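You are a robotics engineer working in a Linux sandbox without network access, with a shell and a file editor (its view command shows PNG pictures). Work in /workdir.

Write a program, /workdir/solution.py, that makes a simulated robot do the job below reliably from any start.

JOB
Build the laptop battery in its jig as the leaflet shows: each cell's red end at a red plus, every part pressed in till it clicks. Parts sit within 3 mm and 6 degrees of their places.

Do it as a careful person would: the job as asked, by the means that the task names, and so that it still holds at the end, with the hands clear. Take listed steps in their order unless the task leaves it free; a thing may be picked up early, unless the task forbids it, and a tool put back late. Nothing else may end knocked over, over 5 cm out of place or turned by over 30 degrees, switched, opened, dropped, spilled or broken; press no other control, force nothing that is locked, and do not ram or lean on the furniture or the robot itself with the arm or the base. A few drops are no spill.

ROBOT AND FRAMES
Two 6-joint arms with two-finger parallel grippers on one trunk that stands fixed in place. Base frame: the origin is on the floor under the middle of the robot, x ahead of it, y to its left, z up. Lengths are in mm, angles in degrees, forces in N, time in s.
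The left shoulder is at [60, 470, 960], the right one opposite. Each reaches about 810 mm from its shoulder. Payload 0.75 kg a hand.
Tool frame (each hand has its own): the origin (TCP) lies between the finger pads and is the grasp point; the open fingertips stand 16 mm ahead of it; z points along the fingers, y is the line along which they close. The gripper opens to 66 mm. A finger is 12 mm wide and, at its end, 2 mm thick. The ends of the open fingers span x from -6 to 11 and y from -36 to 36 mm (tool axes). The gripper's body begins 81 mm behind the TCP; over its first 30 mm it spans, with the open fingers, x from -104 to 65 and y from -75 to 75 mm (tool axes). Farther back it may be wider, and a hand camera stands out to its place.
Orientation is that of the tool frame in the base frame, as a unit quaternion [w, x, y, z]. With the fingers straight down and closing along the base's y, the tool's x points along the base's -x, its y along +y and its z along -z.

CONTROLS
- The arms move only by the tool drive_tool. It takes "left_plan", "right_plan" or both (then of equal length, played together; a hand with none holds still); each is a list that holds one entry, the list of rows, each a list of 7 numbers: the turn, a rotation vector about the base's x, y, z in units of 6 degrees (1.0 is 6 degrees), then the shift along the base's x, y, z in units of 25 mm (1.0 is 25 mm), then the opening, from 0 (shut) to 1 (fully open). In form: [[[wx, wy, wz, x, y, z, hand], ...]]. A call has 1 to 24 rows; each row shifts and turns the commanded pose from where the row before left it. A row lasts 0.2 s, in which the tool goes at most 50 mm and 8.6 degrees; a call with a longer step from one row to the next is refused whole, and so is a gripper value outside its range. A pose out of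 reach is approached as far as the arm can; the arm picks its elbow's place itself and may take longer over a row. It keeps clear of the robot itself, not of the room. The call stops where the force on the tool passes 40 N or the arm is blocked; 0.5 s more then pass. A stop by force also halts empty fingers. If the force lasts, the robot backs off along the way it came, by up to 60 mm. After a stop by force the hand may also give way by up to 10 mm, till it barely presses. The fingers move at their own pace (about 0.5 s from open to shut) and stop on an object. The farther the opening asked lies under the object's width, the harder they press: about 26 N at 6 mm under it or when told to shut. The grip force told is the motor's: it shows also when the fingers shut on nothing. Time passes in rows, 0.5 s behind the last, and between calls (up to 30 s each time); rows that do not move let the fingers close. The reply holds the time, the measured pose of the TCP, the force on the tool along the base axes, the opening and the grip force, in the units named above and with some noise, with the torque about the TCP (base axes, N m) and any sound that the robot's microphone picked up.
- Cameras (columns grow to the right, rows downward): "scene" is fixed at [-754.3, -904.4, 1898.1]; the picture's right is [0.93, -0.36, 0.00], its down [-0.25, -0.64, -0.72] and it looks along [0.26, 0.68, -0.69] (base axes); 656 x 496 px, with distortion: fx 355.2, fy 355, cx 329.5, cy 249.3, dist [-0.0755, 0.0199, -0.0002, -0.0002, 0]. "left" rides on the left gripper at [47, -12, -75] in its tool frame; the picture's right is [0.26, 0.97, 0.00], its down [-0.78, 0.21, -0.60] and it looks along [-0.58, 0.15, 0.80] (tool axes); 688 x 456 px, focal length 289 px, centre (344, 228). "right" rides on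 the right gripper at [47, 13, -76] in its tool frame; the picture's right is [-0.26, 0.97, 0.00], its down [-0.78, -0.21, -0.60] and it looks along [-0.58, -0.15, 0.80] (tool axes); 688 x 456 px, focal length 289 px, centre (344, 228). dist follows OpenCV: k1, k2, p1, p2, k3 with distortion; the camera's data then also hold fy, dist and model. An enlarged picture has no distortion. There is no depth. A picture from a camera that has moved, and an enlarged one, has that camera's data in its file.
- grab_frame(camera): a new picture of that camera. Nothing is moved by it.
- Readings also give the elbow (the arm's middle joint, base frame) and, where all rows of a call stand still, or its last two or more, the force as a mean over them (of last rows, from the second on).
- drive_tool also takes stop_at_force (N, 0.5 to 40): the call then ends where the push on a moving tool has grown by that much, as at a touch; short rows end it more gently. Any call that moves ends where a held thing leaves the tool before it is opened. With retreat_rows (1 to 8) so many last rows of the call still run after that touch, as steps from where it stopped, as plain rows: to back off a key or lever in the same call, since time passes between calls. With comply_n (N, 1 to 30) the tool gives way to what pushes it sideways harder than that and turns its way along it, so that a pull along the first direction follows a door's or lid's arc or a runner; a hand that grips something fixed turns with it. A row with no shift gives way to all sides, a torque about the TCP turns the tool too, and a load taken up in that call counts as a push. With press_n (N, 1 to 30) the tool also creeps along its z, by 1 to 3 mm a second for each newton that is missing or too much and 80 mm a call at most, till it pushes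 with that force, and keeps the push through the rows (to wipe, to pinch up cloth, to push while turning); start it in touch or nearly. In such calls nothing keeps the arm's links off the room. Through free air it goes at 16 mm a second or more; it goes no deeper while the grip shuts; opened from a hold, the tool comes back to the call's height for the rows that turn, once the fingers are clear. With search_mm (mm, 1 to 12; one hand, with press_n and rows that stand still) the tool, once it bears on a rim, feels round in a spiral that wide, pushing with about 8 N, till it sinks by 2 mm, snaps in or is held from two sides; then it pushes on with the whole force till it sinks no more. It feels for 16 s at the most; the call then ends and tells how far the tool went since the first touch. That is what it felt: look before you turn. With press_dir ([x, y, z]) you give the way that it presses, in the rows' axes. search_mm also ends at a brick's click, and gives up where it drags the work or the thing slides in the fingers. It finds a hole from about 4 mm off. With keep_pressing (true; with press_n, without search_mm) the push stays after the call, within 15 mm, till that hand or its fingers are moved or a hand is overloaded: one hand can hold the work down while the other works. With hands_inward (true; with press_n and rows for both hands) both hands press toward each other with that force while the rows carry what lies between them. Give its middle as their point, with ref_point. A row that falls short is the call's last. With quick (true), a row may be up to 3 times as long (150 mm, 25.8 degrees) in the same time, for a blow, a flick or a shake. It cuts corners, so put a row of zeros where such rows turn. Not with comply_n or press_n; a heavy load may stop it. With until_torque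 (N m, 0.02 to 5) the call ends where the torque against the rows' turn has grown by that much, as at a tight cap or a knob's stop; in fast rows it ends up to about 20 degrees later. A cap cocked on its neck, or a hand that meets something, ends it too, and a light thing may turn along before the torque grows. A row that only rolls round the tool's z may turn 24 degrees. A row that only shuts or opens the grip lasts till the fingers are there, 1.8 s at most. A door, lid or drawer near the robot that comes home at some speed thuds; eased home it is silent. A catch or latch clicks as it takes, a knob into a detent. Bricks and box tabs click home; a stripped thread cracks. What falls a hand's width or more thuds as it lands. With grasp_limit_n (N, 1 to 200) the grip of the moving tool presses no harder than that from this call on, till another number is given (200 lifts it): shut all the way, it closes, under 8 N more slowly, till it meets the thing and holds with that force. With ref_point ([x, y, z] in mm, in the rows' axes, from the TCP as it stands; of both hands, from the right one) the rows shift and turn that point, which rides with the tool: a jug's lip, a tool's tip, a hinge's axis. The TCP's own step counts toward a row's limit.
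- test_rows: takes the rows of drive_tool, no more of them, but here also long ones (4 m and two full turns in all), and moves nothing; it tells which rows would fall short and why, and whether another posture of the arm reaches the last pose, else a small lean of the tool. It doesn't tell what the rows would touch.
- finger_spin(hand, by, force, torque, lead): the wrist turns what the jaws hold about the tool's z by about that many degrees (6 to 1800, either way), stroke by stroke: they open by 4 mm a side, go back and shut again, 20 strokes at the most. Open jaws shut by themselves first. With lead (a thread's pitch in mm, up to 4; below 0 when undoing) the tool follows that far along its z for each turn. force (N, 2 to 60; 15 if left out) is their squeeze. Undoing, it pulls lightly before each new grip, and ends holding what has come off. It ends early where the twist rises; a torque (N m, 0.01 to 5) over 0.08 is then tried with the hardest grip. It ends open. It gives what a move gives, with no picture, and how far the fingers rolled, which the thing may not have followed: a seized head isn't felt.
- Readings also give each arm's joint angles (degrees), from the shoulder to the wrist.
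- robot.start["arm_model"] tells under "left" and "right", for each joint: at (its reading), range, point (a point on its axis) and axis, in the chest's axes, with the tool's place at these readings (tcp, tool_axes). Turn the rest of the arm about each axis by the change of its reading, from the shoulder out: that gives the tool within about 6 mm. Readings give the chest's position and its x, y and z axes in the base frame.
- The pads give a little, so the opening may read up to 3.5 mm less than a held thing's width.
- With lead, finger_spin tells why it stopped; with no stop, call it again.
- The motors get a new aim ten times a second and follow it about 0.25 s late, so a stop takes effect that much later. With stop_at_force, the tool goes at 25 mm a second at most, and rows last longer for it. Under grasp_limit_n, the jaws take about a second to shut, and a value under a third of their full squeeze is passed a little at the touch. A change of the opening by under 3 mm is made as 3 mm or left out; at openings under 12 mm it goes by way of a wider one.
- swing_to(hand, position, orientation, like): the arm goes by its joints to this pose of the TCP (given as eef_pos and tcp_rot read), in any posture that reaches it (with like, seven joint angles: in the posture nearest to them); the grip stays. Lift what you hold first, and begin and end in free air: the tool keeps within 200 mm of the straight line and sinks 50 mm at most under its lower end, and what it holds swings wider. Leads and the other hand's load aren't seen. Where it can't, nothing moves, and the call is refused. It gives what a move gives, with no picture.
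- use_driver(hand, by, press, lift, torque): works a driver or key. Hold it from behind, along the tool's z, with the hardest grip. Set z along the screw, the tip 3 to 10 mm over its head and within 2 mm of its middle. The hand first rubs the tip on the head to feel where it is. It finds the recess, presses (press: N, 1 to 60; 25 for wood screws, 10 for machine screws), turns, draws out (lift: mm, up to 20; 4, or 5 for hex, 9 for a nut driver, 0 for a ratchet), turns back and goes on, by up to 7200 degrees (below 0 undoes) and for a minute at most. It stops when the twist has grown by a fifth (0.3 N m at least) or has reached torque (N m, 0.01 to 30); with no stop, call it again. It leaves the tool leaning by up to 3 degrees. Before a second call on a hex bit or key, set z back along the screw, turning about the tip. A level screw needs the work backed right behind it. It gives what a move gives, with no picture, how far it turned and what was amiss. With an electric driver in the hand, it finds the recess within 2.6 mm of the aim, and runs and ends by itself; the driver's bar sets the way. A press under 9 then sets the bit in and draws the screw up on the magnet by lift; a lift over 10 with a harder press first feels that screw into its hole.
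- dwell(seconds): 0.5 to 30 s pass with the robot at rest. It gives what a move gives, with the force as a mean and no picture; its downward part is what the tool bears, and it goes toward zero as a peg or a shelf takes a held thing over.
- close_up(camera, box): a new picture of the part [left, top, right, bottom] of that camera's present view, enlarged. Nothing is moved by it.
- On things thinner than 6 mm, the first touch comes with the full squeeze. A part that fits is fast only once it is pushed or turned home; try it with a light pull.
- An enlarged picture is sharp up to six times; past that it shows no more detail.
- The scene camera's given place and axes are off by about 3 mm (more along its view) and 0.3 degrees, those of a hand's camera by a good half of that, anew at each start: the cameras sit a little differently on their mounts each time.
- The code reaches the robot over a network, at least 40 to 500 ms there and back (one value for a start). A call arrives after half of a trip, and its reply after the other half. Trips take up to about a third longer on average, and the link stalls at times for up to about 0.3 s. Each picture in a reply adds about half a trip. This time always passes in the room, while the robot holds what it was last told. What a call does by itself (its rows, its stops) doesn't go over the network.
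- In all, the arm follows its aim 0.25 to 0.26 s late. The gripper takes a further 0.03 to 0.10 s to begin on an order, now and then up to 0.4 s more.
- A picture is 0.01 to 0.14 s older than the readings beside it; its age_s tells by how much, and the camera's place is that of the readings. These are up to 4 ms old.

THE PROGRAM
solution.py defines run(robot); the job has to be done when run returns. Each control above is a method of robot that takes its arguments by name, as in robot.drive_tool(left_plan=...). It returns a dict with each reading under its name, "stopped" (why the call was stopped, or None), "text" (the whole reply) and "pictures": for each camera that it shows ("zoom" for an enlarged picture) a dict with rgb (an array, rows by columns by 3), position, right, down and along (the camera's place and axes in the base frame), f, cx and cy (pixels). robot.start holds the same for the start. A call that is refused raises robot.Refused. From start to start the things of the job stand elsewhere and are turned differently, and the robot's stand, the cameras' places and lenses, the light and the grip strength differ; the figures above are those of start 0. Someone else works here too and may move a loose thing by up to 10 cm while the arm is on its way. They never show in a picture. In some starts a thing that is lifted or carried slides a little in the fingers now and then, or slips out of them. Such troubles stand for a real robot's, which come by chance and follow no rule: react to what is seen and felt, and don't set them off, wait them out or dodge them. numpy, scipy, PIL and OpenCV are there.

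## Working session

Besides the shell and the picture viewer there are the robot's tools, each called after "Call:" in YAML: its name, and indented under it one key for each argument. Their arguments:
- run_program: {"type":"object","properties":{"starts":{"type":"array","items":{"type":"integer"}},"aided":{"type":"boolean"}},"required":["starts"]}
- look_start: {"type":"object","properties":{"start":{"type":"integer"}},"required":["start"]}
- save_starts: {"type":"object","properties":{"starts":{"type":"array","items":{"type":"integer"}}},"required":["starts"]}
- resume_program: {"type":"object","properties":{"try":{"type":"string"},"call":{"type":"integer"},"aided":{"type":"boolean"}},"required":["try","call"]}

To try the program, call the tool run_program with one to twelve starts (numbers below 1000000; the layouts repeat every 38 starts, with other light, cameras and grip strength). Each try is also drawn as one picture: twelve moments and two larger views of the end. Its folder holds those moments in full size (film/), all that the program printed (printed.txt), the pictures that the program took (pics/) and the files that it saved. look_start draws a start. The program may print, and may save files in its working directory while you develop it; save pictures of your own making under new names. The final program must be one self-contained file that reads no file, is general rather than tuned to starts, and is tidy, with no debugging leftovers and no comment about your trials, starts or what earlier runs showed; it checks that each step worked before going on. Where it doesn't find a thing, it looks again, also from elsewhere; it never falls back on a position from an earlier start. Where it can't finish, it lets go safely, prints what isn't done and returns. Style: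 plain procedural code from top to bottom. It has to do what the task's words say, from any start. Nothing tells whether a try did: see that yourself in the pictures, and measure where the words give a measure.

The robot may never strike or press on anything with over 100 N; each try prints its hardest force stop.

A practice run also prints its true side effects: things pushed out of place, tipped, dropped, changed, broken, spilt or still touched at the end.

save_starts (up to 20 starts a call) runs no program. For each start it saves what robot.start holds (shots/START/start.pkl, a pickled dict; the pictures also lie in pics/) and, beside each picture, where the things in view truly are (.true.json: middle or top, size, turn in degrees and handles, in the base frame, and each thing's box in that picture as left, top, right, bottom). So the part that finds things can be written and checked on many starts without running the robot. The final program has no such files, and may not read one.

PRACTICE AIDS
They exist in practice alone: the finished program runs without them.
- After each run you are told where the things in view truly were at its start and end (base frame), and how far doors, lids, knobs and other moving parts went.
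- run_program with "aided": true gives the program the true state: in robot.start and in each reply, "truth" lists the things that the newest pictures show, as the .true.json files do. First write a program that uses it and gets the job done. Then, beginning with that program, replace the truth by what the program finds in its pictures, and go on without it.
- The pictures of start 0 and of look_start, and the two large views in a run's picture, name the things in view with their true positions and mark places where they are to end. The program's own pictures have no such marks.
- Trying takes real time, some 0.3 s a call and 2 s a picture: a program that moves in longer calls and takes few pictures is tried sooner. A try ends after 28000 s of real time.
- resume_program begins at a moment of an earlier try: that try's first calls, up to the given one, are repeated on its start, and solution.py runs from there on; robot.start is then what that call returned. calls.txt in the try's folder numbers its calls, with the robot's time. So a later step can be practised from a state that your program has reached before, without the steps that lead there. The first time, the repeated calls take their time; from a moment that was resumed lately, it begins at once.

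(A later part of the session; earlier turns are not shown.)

Call:
run_program:
  starts: [8,45,56,76,77,78,79,80,81,82,85,86]
  aided: true

```text
start 8: the program ran to its end; ended at 1717 s after 843 calls; force stops 0; side effects: none; picture: runs/037_start8/film.png
truly, at the start (base frame, mm): controller board middle [310.0, -113.0, 749.0], turned -84.0 degrees; battery connector middle [348.0, 61.0, 753.0], turned 117.0 degrees; contact plate middle [378.0, -153.0, 757.0], turned -90.0 degrees; contact plate middle [378.0, -203.0, 757.0], turned -90.0 degrees; battery cell middle [366.0, 385.0, 749.0], turned -124.0 degrees; battery cell middle [424.0, 336.0, 758.0], turned 71.0 degrees; battery cell middle [541.0, 299.0, 757.0], turned -100.0 degrees; battery cell middle [321.0, 196.0, 757.0], turned 56.0 degrees; battery cell middle [418.0, 202.0, 757.0], turned -90.0 degrees; battery cell middle [496.0, 190.0, 757.0], turned 147.0 degrees; battery lid middle [581.0, -85.0, 755.0], turned 89.0 degrees; battery shell middle [427.0, 22.0, 758.0], turned -90.0 degrees; battery parts board middle [463.0, 22.0, 748.0], turned -90.0 degrees
truly, at the end (base frame, mm): battery connector middle [455.0, 21.0, 760.0], turned -90.0 degrees; battery lid middle [418.0, 21.0, 767.0], turned -90.0 degrees; yellow plug middle [612.0, -677.0, 745.0], turned -90.0 degrees
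The battery is built.

start 45: the program ran to its end; ended at 1290 s after 670 calls; force stops 0; side effects: none; picture: runs/037_start45/film.png
truly, at the start (base frame, mm): controller board middle [300.0, -71.0, 750.0], turned 83.0 degrees; battery connector middle [289.0, -345.0, 745.0], turned -67.0 degrees; contact plate middle [328.0, -153.0, 757.0], turned -90.0 degrees; contact plate middle [328.0, -203.0, 757.0], turned -90.0 degrees; battery cell middle [285.0, 327.0, 757.0], turned -90.0 degrees; battery cell middle [368.0, 292.0, 757.0], turned 90.0 degrees; battery cell middle [418.0, 292.0, 757.0], turned -90.0 degrees; battery cell middle [270.0, 166.0, 757.0], turned -58.0 degrees; battery cell middle [368.0, 202.0, 757.0], turned -90.0 degrees; battery cell middle [418.0, 202.0, 757.0], turned -90.0 degrees; battery lid middle [492.0, 36.0, 755.0], turned -100.0 degrees; battery shell middle [377.0, 22.0, 758.0], turned -90.0 degrees; battery parts board middle [413.0, 22.0, 748.0], turned -90.0 degrees
truly, at the end (base frame, mm): battery connector middle [405.0, 21.0, 760.0], turned -90.0 degrees; battery lid middle [368.0, 21.0, 767.0], turned -90.0 degrees
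The battery is built.

start 56: the program ran to its end; ended at 1473 s after 826 calls; force stops 0; side effects: none; picture: runs/037_start56/film.png
truly, at the start (base frame, mm): controller board middle [589.0, -260.0, 750.0], turned -31.0 degrees; battery connector middle [380.0, -267.0, 753.0], turned -98.0 degrees; contact plate middle [428.0, -153.0, 757.0], turned -90.0 degrees; contact plate middle [428.0, -203.0, 757.0], turned -90.0 degrees; battery cell middle [396.0, 283.0, 757.0], turned -145.0 degrees; battery cell middle [468.0, 292.0, 757.0], turned 90.0 degrees; battery cell middle [522.0, 387.0, 749.0], turned 106.0 degrees; battery cell middle [371.0, 188.0, 757.0], turned 50.0 degrees; battery cell middle [468.0, 202.0, 757.0], turned -90.0 degrees; battery cell middle [518.0, 202.0, 757.0], turned -90.0 degrees; battery lid middle [640.0, 183.0, 755.0], turned 66.0 degrees; battery shell middle [477.0, 22.0, 758.0], turned -90.0 degrees; battery parts board middle [513.0, 22.0, 748.0], turned -90.0 degrees
truly, at the end (base frame, mm): battery connector middle [505.0, 22.0, 760.0], turned -90.0 degrees; battery lid middle [468.0, 22.0, 767.0], turned -90.0 degrees
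The battery is built.

start 76: the program ran to its end; ended at 2617 s after 1074 calls; force stops 0; side effects: pack cell3 on the floor; picture: runs/037_start76/film.png
truly, at the start (base frame, mm): controller board middle [382.0, -237.0, 750.0], turned -52.0 degrees; battery connector middle [366.0, -97.0, 753.0], turned 149.0 degrees; contact plate middle [428.0, -103.0, 757.0], turned -90.0 degrees; contact plate middle [428.0, -153.0, 757.0], turned -90.0 degrees; battery cell middle [470.0, 493.0, 749.0], turned 149.0 degrees; battery cell middle [468.0, 342.0, 757.0], turned 90.0 degrees; battery cell middle [521.0, 438.0, 749.0], turned 3.0 degrees; battery cell middle [366.0, 264.0, 757.0], turned 84.0 degrees; battery cell middle [468.0, 252.0, 757.0], turned -90.0 degrees; battery cell middle [573.0, 235.0, 757.0], turned 22.0 degrees; battery lid middle [596.0, -113.0, 755.0], turned -95.0 degrees; battery shell middle [477.0, 72.0, 758.0], turned -90.0 degrees; battery parts board middle [513.0, 72.0, 748.0], turned -90.0 degrees
truly, at the end (base frame, mm): battery cell middle [192.0, 228.0, 9.0], turned -93.0 degrees; battery lid middle [596.0, -113.0, 755.0], turned -95.0 degrees; yellow plug middle [662.0, -627.0, 745.0], turned -90.0 degrees
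Not done: cell, lid

start 77: the program ran to its end; ended at 1364 s after 717 calls; force stops 0; side effects: none; picture: runs/037_start77/film.png
truly, at the start (base frame, mm): controller board middle [392.0, -233.0, 747.0], turned 84.0 degrees; battery connector middle [505.0, -183.0, 753.0], turned -76.0 degrees; contact plate middle [378.0, -53.0, 757.0], turned -90.0 degrees; contact plate middle [378.0, -103.0, 757.0], turned -90.0 degrees; battery cell middle [324.0, 475.0, 749.0], turned -11.0 degrees; battery cell middle [418.0, 392.0, 757.0], turned 90.0 degrees; battery cell middle [435.0, 480.0, 749.0], turned 103.0 degrees; battery cell middle [323.0, 289.0, 757.0], turned 146.0 degrees; battery cell middle [418.0, 302.0, 757.0], turned -90.0 degrees; battery cell middle [482.0, 297.0, 757.0], turned -54.0 degrees; battery lid middle [603.0, 88.0, 755.0], turned 106.0 degrees; battery shell middle [427.0, 122.0, 758.0], turned -90.0 degrees; battery parts board middle [463.0, 122.0, 748.0], turned -90.0 degrees
truly, at the end (base frame, mm): battery connector middle [455.0, 122.0, 760.0], turned -90.0 degrees; battery lid middle [418.0, 122.0, 767.0], turned -90.0 degrees; yellow plug middle [612.0, -577.0, 745.0], turned -90.0 degrees; battery shell middle [427.0, 122.0, 758.0], turned -90.0 degrees
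The battery is built.

start 78: the program ran to its end; ended at 1542 s after 752 calls; force stops 0; side effects: none; picture: runs/037_start78/film.png
truly, at the start (base frame, mm): controller board middle [293.0, -429.0, 742.0], turned 8.0 degrees; battery connector middle [342.0, -396.0, 753.0], turned 166.0 degrees; contact plate middle [328.0, -253.0, 757.0], turned -90.0 degrees; contact plate middle [328.0, -303.0, 757.0], turned -90.0 degrees; battery cell middle [329.0, 284.0, 749.0], turned 118.0 degrees; battery cell middle [368.0, 192.0, 757.0], turned 90.0 degrees; battery cell middle [435.0, 285.0, 749.0], turned -61.0 degrees; battery cell middle [318.0, 102.0, 757.0], turned 90.0 degrees; battery cell middle [368.0, 102.0, 757.0], turned -90.0 degrees; battery cell middle [499.0, 102.0, 757.0], turned -139.0 degrees; battery lid middle [571.0, -162.0, 754.0], turned -72.0 degrees; battery shell middle [377.0, -78.0, 758.0], turned -90.0 degrees; battery parts board middle [413.0, -78.0, 748.0], turned -90.0 degrees; battery leaflet middle [770.0, -70.0, 873.0], turned -91.0 degrees
truly, at the end (base frame, mm): controller board middle [391.0, -78.0, 760.0], turned -90.0 degrees; contact plate middle [364.0, -43.0, 760.0], turned 90.0 degrees; battery cell middle [353.0, -78.0, 760.0], turned -90.0 degrees; battery cell middle [353.0, -7.0, 760.0], turned -90.0 degrees; battery cell middle [375.0, -78.0, 760.0], turned -90.0 degrees; battery cell middle [375.0, -7.0, 760.0], turned -90.0 degrees; battery lid middle [368.0, -78.0, 767.0], turned -90.0 degrees; yellow plug middle [563.0, -777.0, 745.0], turned -90.0 degrees
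The battery is built.

start 79: the program ran to its end; ended at 1483 s after 748 calls; force stops 0; side effects: none; picture: runs/037_start79/film.png
truly, at the start (base frame, mm): controller board middle [520.0, -414.0, 750.0], turned -161.0 degrees; battery connector middle [507.0, -341.0, 753.0], turned 42.0 degrees; contact plate middle [378.0, -303.0, 757.0], turned -90.0 degrees; contact plate middle [378.0, -353.0, 757.0], turned -90.0 degrees; battery cell middle [319.0, 207.0, 754.0], turned 113.0 degrees; battery cell middle [418.0, 142.0, 757.0], turned 90.0 degrees; battery cell middle [434.0, 240.0, 749.0], turned -113.0 degrees; battery cell middle [368.0, 52.0, 757.0], turned 90.0 degrees; battery cell middle [418.0, 52.0, 757.0], turned -90.0 degrees; battery cell middle [508.0, 39.0, 757.0], turned -27.0 degrees; battery lid middle [584.0, -177.0, 755.0], turned -65.0 degrees; battery shell middle [427.0, -128.0, 758.0], turned -90.0 degrees; battery parts board middle [463.0, -128.0, 748.0], turned -90.0 degrees
truly, at the end (base frame, mm): controller board middle [441.0, -128.0, 760.0], turned 90.0 degrees; contact plate middle [414.0, -92.0, 760.0], turned -90.0 degrees; battery cell middle [403.0, -128.0, 760.0], turned -90.0 degrees; battery cell middle [403.0, -57.0, 760.0], turned -90.0 degrees; battery cell middle [425.0, -57.0, 760.0], turned -90.0 degrees; battery lid middle [418.0, -128.0, 767.0], turned -90.0 degrees; battery shell middle [427.0, -128.0, 758.0], turned -90.0 degrees
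The battery is built.

start 80: the program ran to its end; ended at 1475 s after 759 calls; force stops 0; side effects: none; picture: runs/037_start80/film.png
truly, at the start (base frame, mm): controller board middle [524.0, -328.0, 750.0], turned 97.0 degrees; battery connector middle [364.0, -480.0, 745.0], turned -164.0 degrees; contact plate middle [378.0, -303.0, 757.0], turned -90.0 degrees; contact plate middle [378.0, -353.0, 757.0], turned -90.0 degrees; battery cell middle [326.0, 168.0, 757.0], turned -157.0 degrees; battery cell middle [418.0, 142.0, 757.0], turned 90.0 degrees; battery cell middle [468.0, 142.0, 757.0], turned -90.0 degrees; battery cell middle [319.0, -10.0, 757.0], turned -31.0 degrees; battery cell middle [418.0, 52.0, 757.0], turned -90.0 degrees; battery cell middle [493.0, 23.0, 757.0], turned 96.0 degrees; battery lid middle [584.0, -159.0, 755.0], turned 92.0 degrees; battery shell middle [427.0, -128.0, 758.0], turned -90.0 degrees; battery parts board middle [463.0, -128.0, 748.0], turned -90.0 degrees
truly, at the end (base frame, mm): controller board middle [440.0, -128.0, 760.0], turned -90.0 degrees; contact plate middle [414.0, -92.0, 760.0], turned 90.0 degrees; battery cell middle [403.0, -57.0, 760.0], turned -90.0 degrees; battery cell middle [403.0, -128.0, 760.0], turned -90.0 degrees; battery cell middle [425.0, -57.0, 760.0], turned -90.0 degrees; battery cell middle [425.0, -128.0, 760.0], turned -90.0 degrees; battery lid middle [418.0, -128.0, 767.0], turned -90.0 degrees; battery shell middle [427.0, -128.0, 758.0], turned -90.0 degrees; battery parts board middle [463.0, -128.0, 748.0], turned -90.0 degrees
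The battery is built.

start 81: the program ran to its end; ended at 1770 s after 769 calls; force stops 0; side effects: none; picture: runs/037_start81/film.png
truly, at the start (base frame, mm): controller board middle [536.0, -363.0, 750.0], turned -52.0 degrees; battery connector middle [351.0, -135.0, 753.0], turned -14.0 degrees; contact plate middle [378.0, -303.0, 757.0], turned -90.0 degrees; contact plate middle [378.0, -353.0, 757.0], turned -90.0 degrees; battery cell middle [321.0, 155.0, 757.0], turned 175.0 degrees; battery cell middle [418.0, 142.0, 757.0], turned 90.0 degrees; battery cell middle [497.0, 178.0, 757.0], turned -15.0 degrees; battery cell middle [337.0, 43.0, 757.0], turned -64.0 degrees; battery cell middle [418.0, 52.0, 757.0], turned -90.0 degrees; battery cell middle [468.0, 52.0, 757.0], turned -90.0 degrees; battery lid middle [600.0, -153.0, 755.0], turned -135.0 degrees; battery shell middle [427.0, -128.0, 758.0], turned -90.0 degrees; battery parts board middle [463.0, -128.0, 748.0], turned -90.0 degrees
truly, at the end (base frame, mm): controller board middle [440.0, -129.0, 760.0], turned 90.0 degrees; battery connector middle [455.0, -129.0, 760.0], turned 90.0 degrees; contact plate middle [414.0, -164.0, 760.0], turned 90.0 degrees; contact plate middle [414.0, -93.0, 760.0], turned -90.0 degrees; battery cell middle [403.0, -128.0, 760.0], turned -90.0 degrees; battery cell middle [403.0, -199.0, 760.0], turned -90.0 degrees; battery cell middle [403.0, -57.0, 760.0], turned -90.0 degrees; battery cell middle [425.0, -57.0, 760.0], turned -90.0 degrees; battery cell middle [425.0, -199.0, 760.0], turned -90.0 degrees; battery cell middle [425.0, -128.0, 760.0], turned -90.0 degrees; battery lid middle [418.0, -128.0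, 767.0], turned -90.0 degrees; battery shell middle [427.0, -128.0, 758.0], turned -90.0 degrees
The battery is built.

start 82: the program ran to its end; ended at 1790 s after 849 calls; force stops 0; side effects: none; picture: runs/037_start82/film.png
truly, at the start (base frame, mm): controller board middle [562.0, -351.0, 750.0], turned 141.0 degrees; battery connector middle [295.0, -147.0, 748.0], turned -102.0 degrees; contact plate middle [378.0, -303.0, 757.0], turned -90.0 degrees; contact plate middle [378.0, -353.0, 757.0], turned -90.0 degrees; battery cell middle [368.0, 142.0, 757.0], turned -90.0 degrees; battery cell middle [418.0, 142.0, 757.0], turned 90.0 degrees; battery cell middle [479.0, 234.0, 749.0], turned -166.0 degrees; battery cell middle [285.0, 61.0, 749.0], turned 89.0 degrees; battery cell middle [418.0, 52.0, 757.0], turned -90.0 degrees; battery cell middle [509.0, 47.0, 757.0], turned -81.0 degrees; battery lid middle [625.0, -82.0, 753.0], turned -93.0 degrees; battery shell middle [427.0, -128.0, 758.0], turned -90.0 degrees; battery parts board middle [463.0, -128.0, 748.0], turned -90.0 degrees
truly, at the end (base frame, mm): controller board middle [440.0, -128.0, 760.0], turned -90.0 degrees; contact plate middle [414.0, -93.0, 760.0], turned -90.0 degrees; battery cell middle [403.0, -128.0, 760.0], turned -91.0 degrees; battery cell middle [403.0, -57.0, 760.0], turned -90.0 degrees; battery cell middle [425.0, -57.0, 760.0], turned -90.0 degrees; battery lid middle [418.0, -128.0, 767.0], turned -90.0 degrees; battery shell middle [427.0, -128.0, 758.0], turned -90.0 degrees
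The battery is built.

start 85: the program ran to its end; ended at 1566 s after 778 calls; force stops 0; side effects: none; picture: runs/037_start85/film.png
truly, at the start (base frame, mm): controller board middle [311.0, -164.0, 750.0], turned -65.0 degrees; battery connector middle [302.0, -317.0, 750.0], turned 137.0 degrees; contact plate middle [378.0, -203.0, 757.0], turned -90.0 degrees; contact plate middle [378.0, -253.0, 757.0], turned -90.0 degrees; battery cell middle [320.0, 237.0, 757.0], turned -80.0 degrees; battery cell middle [418.0, 242.0, 757.0], turned 90.0 degrees; battery cell middle [492.0, 310.0, 754.0], turned 61.0 degrees; battery cell middle [339.0, 156.0, 757.0], turned 78.0 degrees; battery cell middle [418.0, 152.0, 757.0], turned -90.0 degrees; battery cell middle [496.0, 136.0, 757.0], turned -73.0 degrees; battery lid middle [601.0, -172.0, 755.0], turned 56.0 degrees; battery shell middle [427.0, -28.0, 758.0], turned -90.0 degrees; battery parts board middle [463.0, -28.0, 748.0], turned -90.0 degrees
truly, at the end (base frame, mm): controller board middle [440.0, -28.0, 760.0], turned 90.0 degrees; battery connector middle [455.0, -28.0, 760.0], turned 90.0 degrees; contact plate middle [414.0, -64.0, 760.0], turned -91.0 degrees; contact plate middle [414.0, 7.0, 760.0], turned 91.0 degrees; battery cell middle [403.0, -28.0, 760.0], turned -90.0 degrees; battery cell middle [403.0, -99.0, 760.0], turned -90.0 degrees; battery cell middle [403.0, 43.0, 760.0], turned -90.0 degrees; battery cell middle [425.0, 43.0, 760.0], turned -90.0 degrees; battery cell middle [425.0, -28.0, 760.0], turned -90.0 degrees; battery cell middle [425.0, -99.0, 760.0], turned -90.0 degrees; battery lid middle [418.0, -28.0, 767.0], turned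 -90.0 degrees; yellow plug middle [612.0, -727.0, 745.0], turned -90.0 degrees
The battery is built.

start 86: the program ran to its end; ended at 1690 s after 919 calls; force stops 0; side effects: none; picture: runs/037_start86/film.png
truly, at the start (base frame, mm): controller board middle [307.0, -472.0, 747.0], turned 70.0 degrees; battery connector middle [327.0, -64.0, 753.0], turned -171.0 degrees; contact plate middle [378.0, -303.0, 757.0], turned -90.0 degrees; contact plate middle [378.0, -353.0, 757.0], turned -90.0 degrees; battery cell middle [368.0, 142.0, 757.0], turned -90.0 degrees; battery cell middle [418.0, 142.0, 757.0], turned 90.0 degrees; battery cell middle [468.0, 142.0, 757.0], turned -90.0 degrees; battery cell middle [327.0, 54.0, 757.0], turned -40.0 degrees; battery cell middle [418.0, 52.0, 757.0], turned -90.0 degrees; battery cell middle [529.0, -21.0, 757.0], turned -65.0 degrees; battery lid middle [620.0, -184.0, 754.0], turned 126.0 degrees; battery shell middle [427.0, -128.0, 758.0], turned -90.0 degrees; battery parts board middle [463.0, -128.0, 748.0], turned -90.0 degrees
truly, at the end (base frame, mm): controller board middle [440.0, -127.0, 760.0], turned 90.0 degrees; contact plate middle [414.0, -92.0, 760.0], turned -90.0 degrees; battery cell middle [403.0, -127.0, 760.0], turned -90.0 degrees; battery cell middle [403.0, -56.0, 760.0], turned -90.0 degrees; battery cell middle [425.0, -56.0, 760.0], turned -90.0 degrees; battery cell middle [425.0, -127.0, 760.0], turned -90.0 degrees; battery lid middle [418.0, -127.0, 767.0], turned -90.0 degrees; battery shell middle [427.0, -127.0, 758.0], turned -90.0 degrees
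The battery is built.
```

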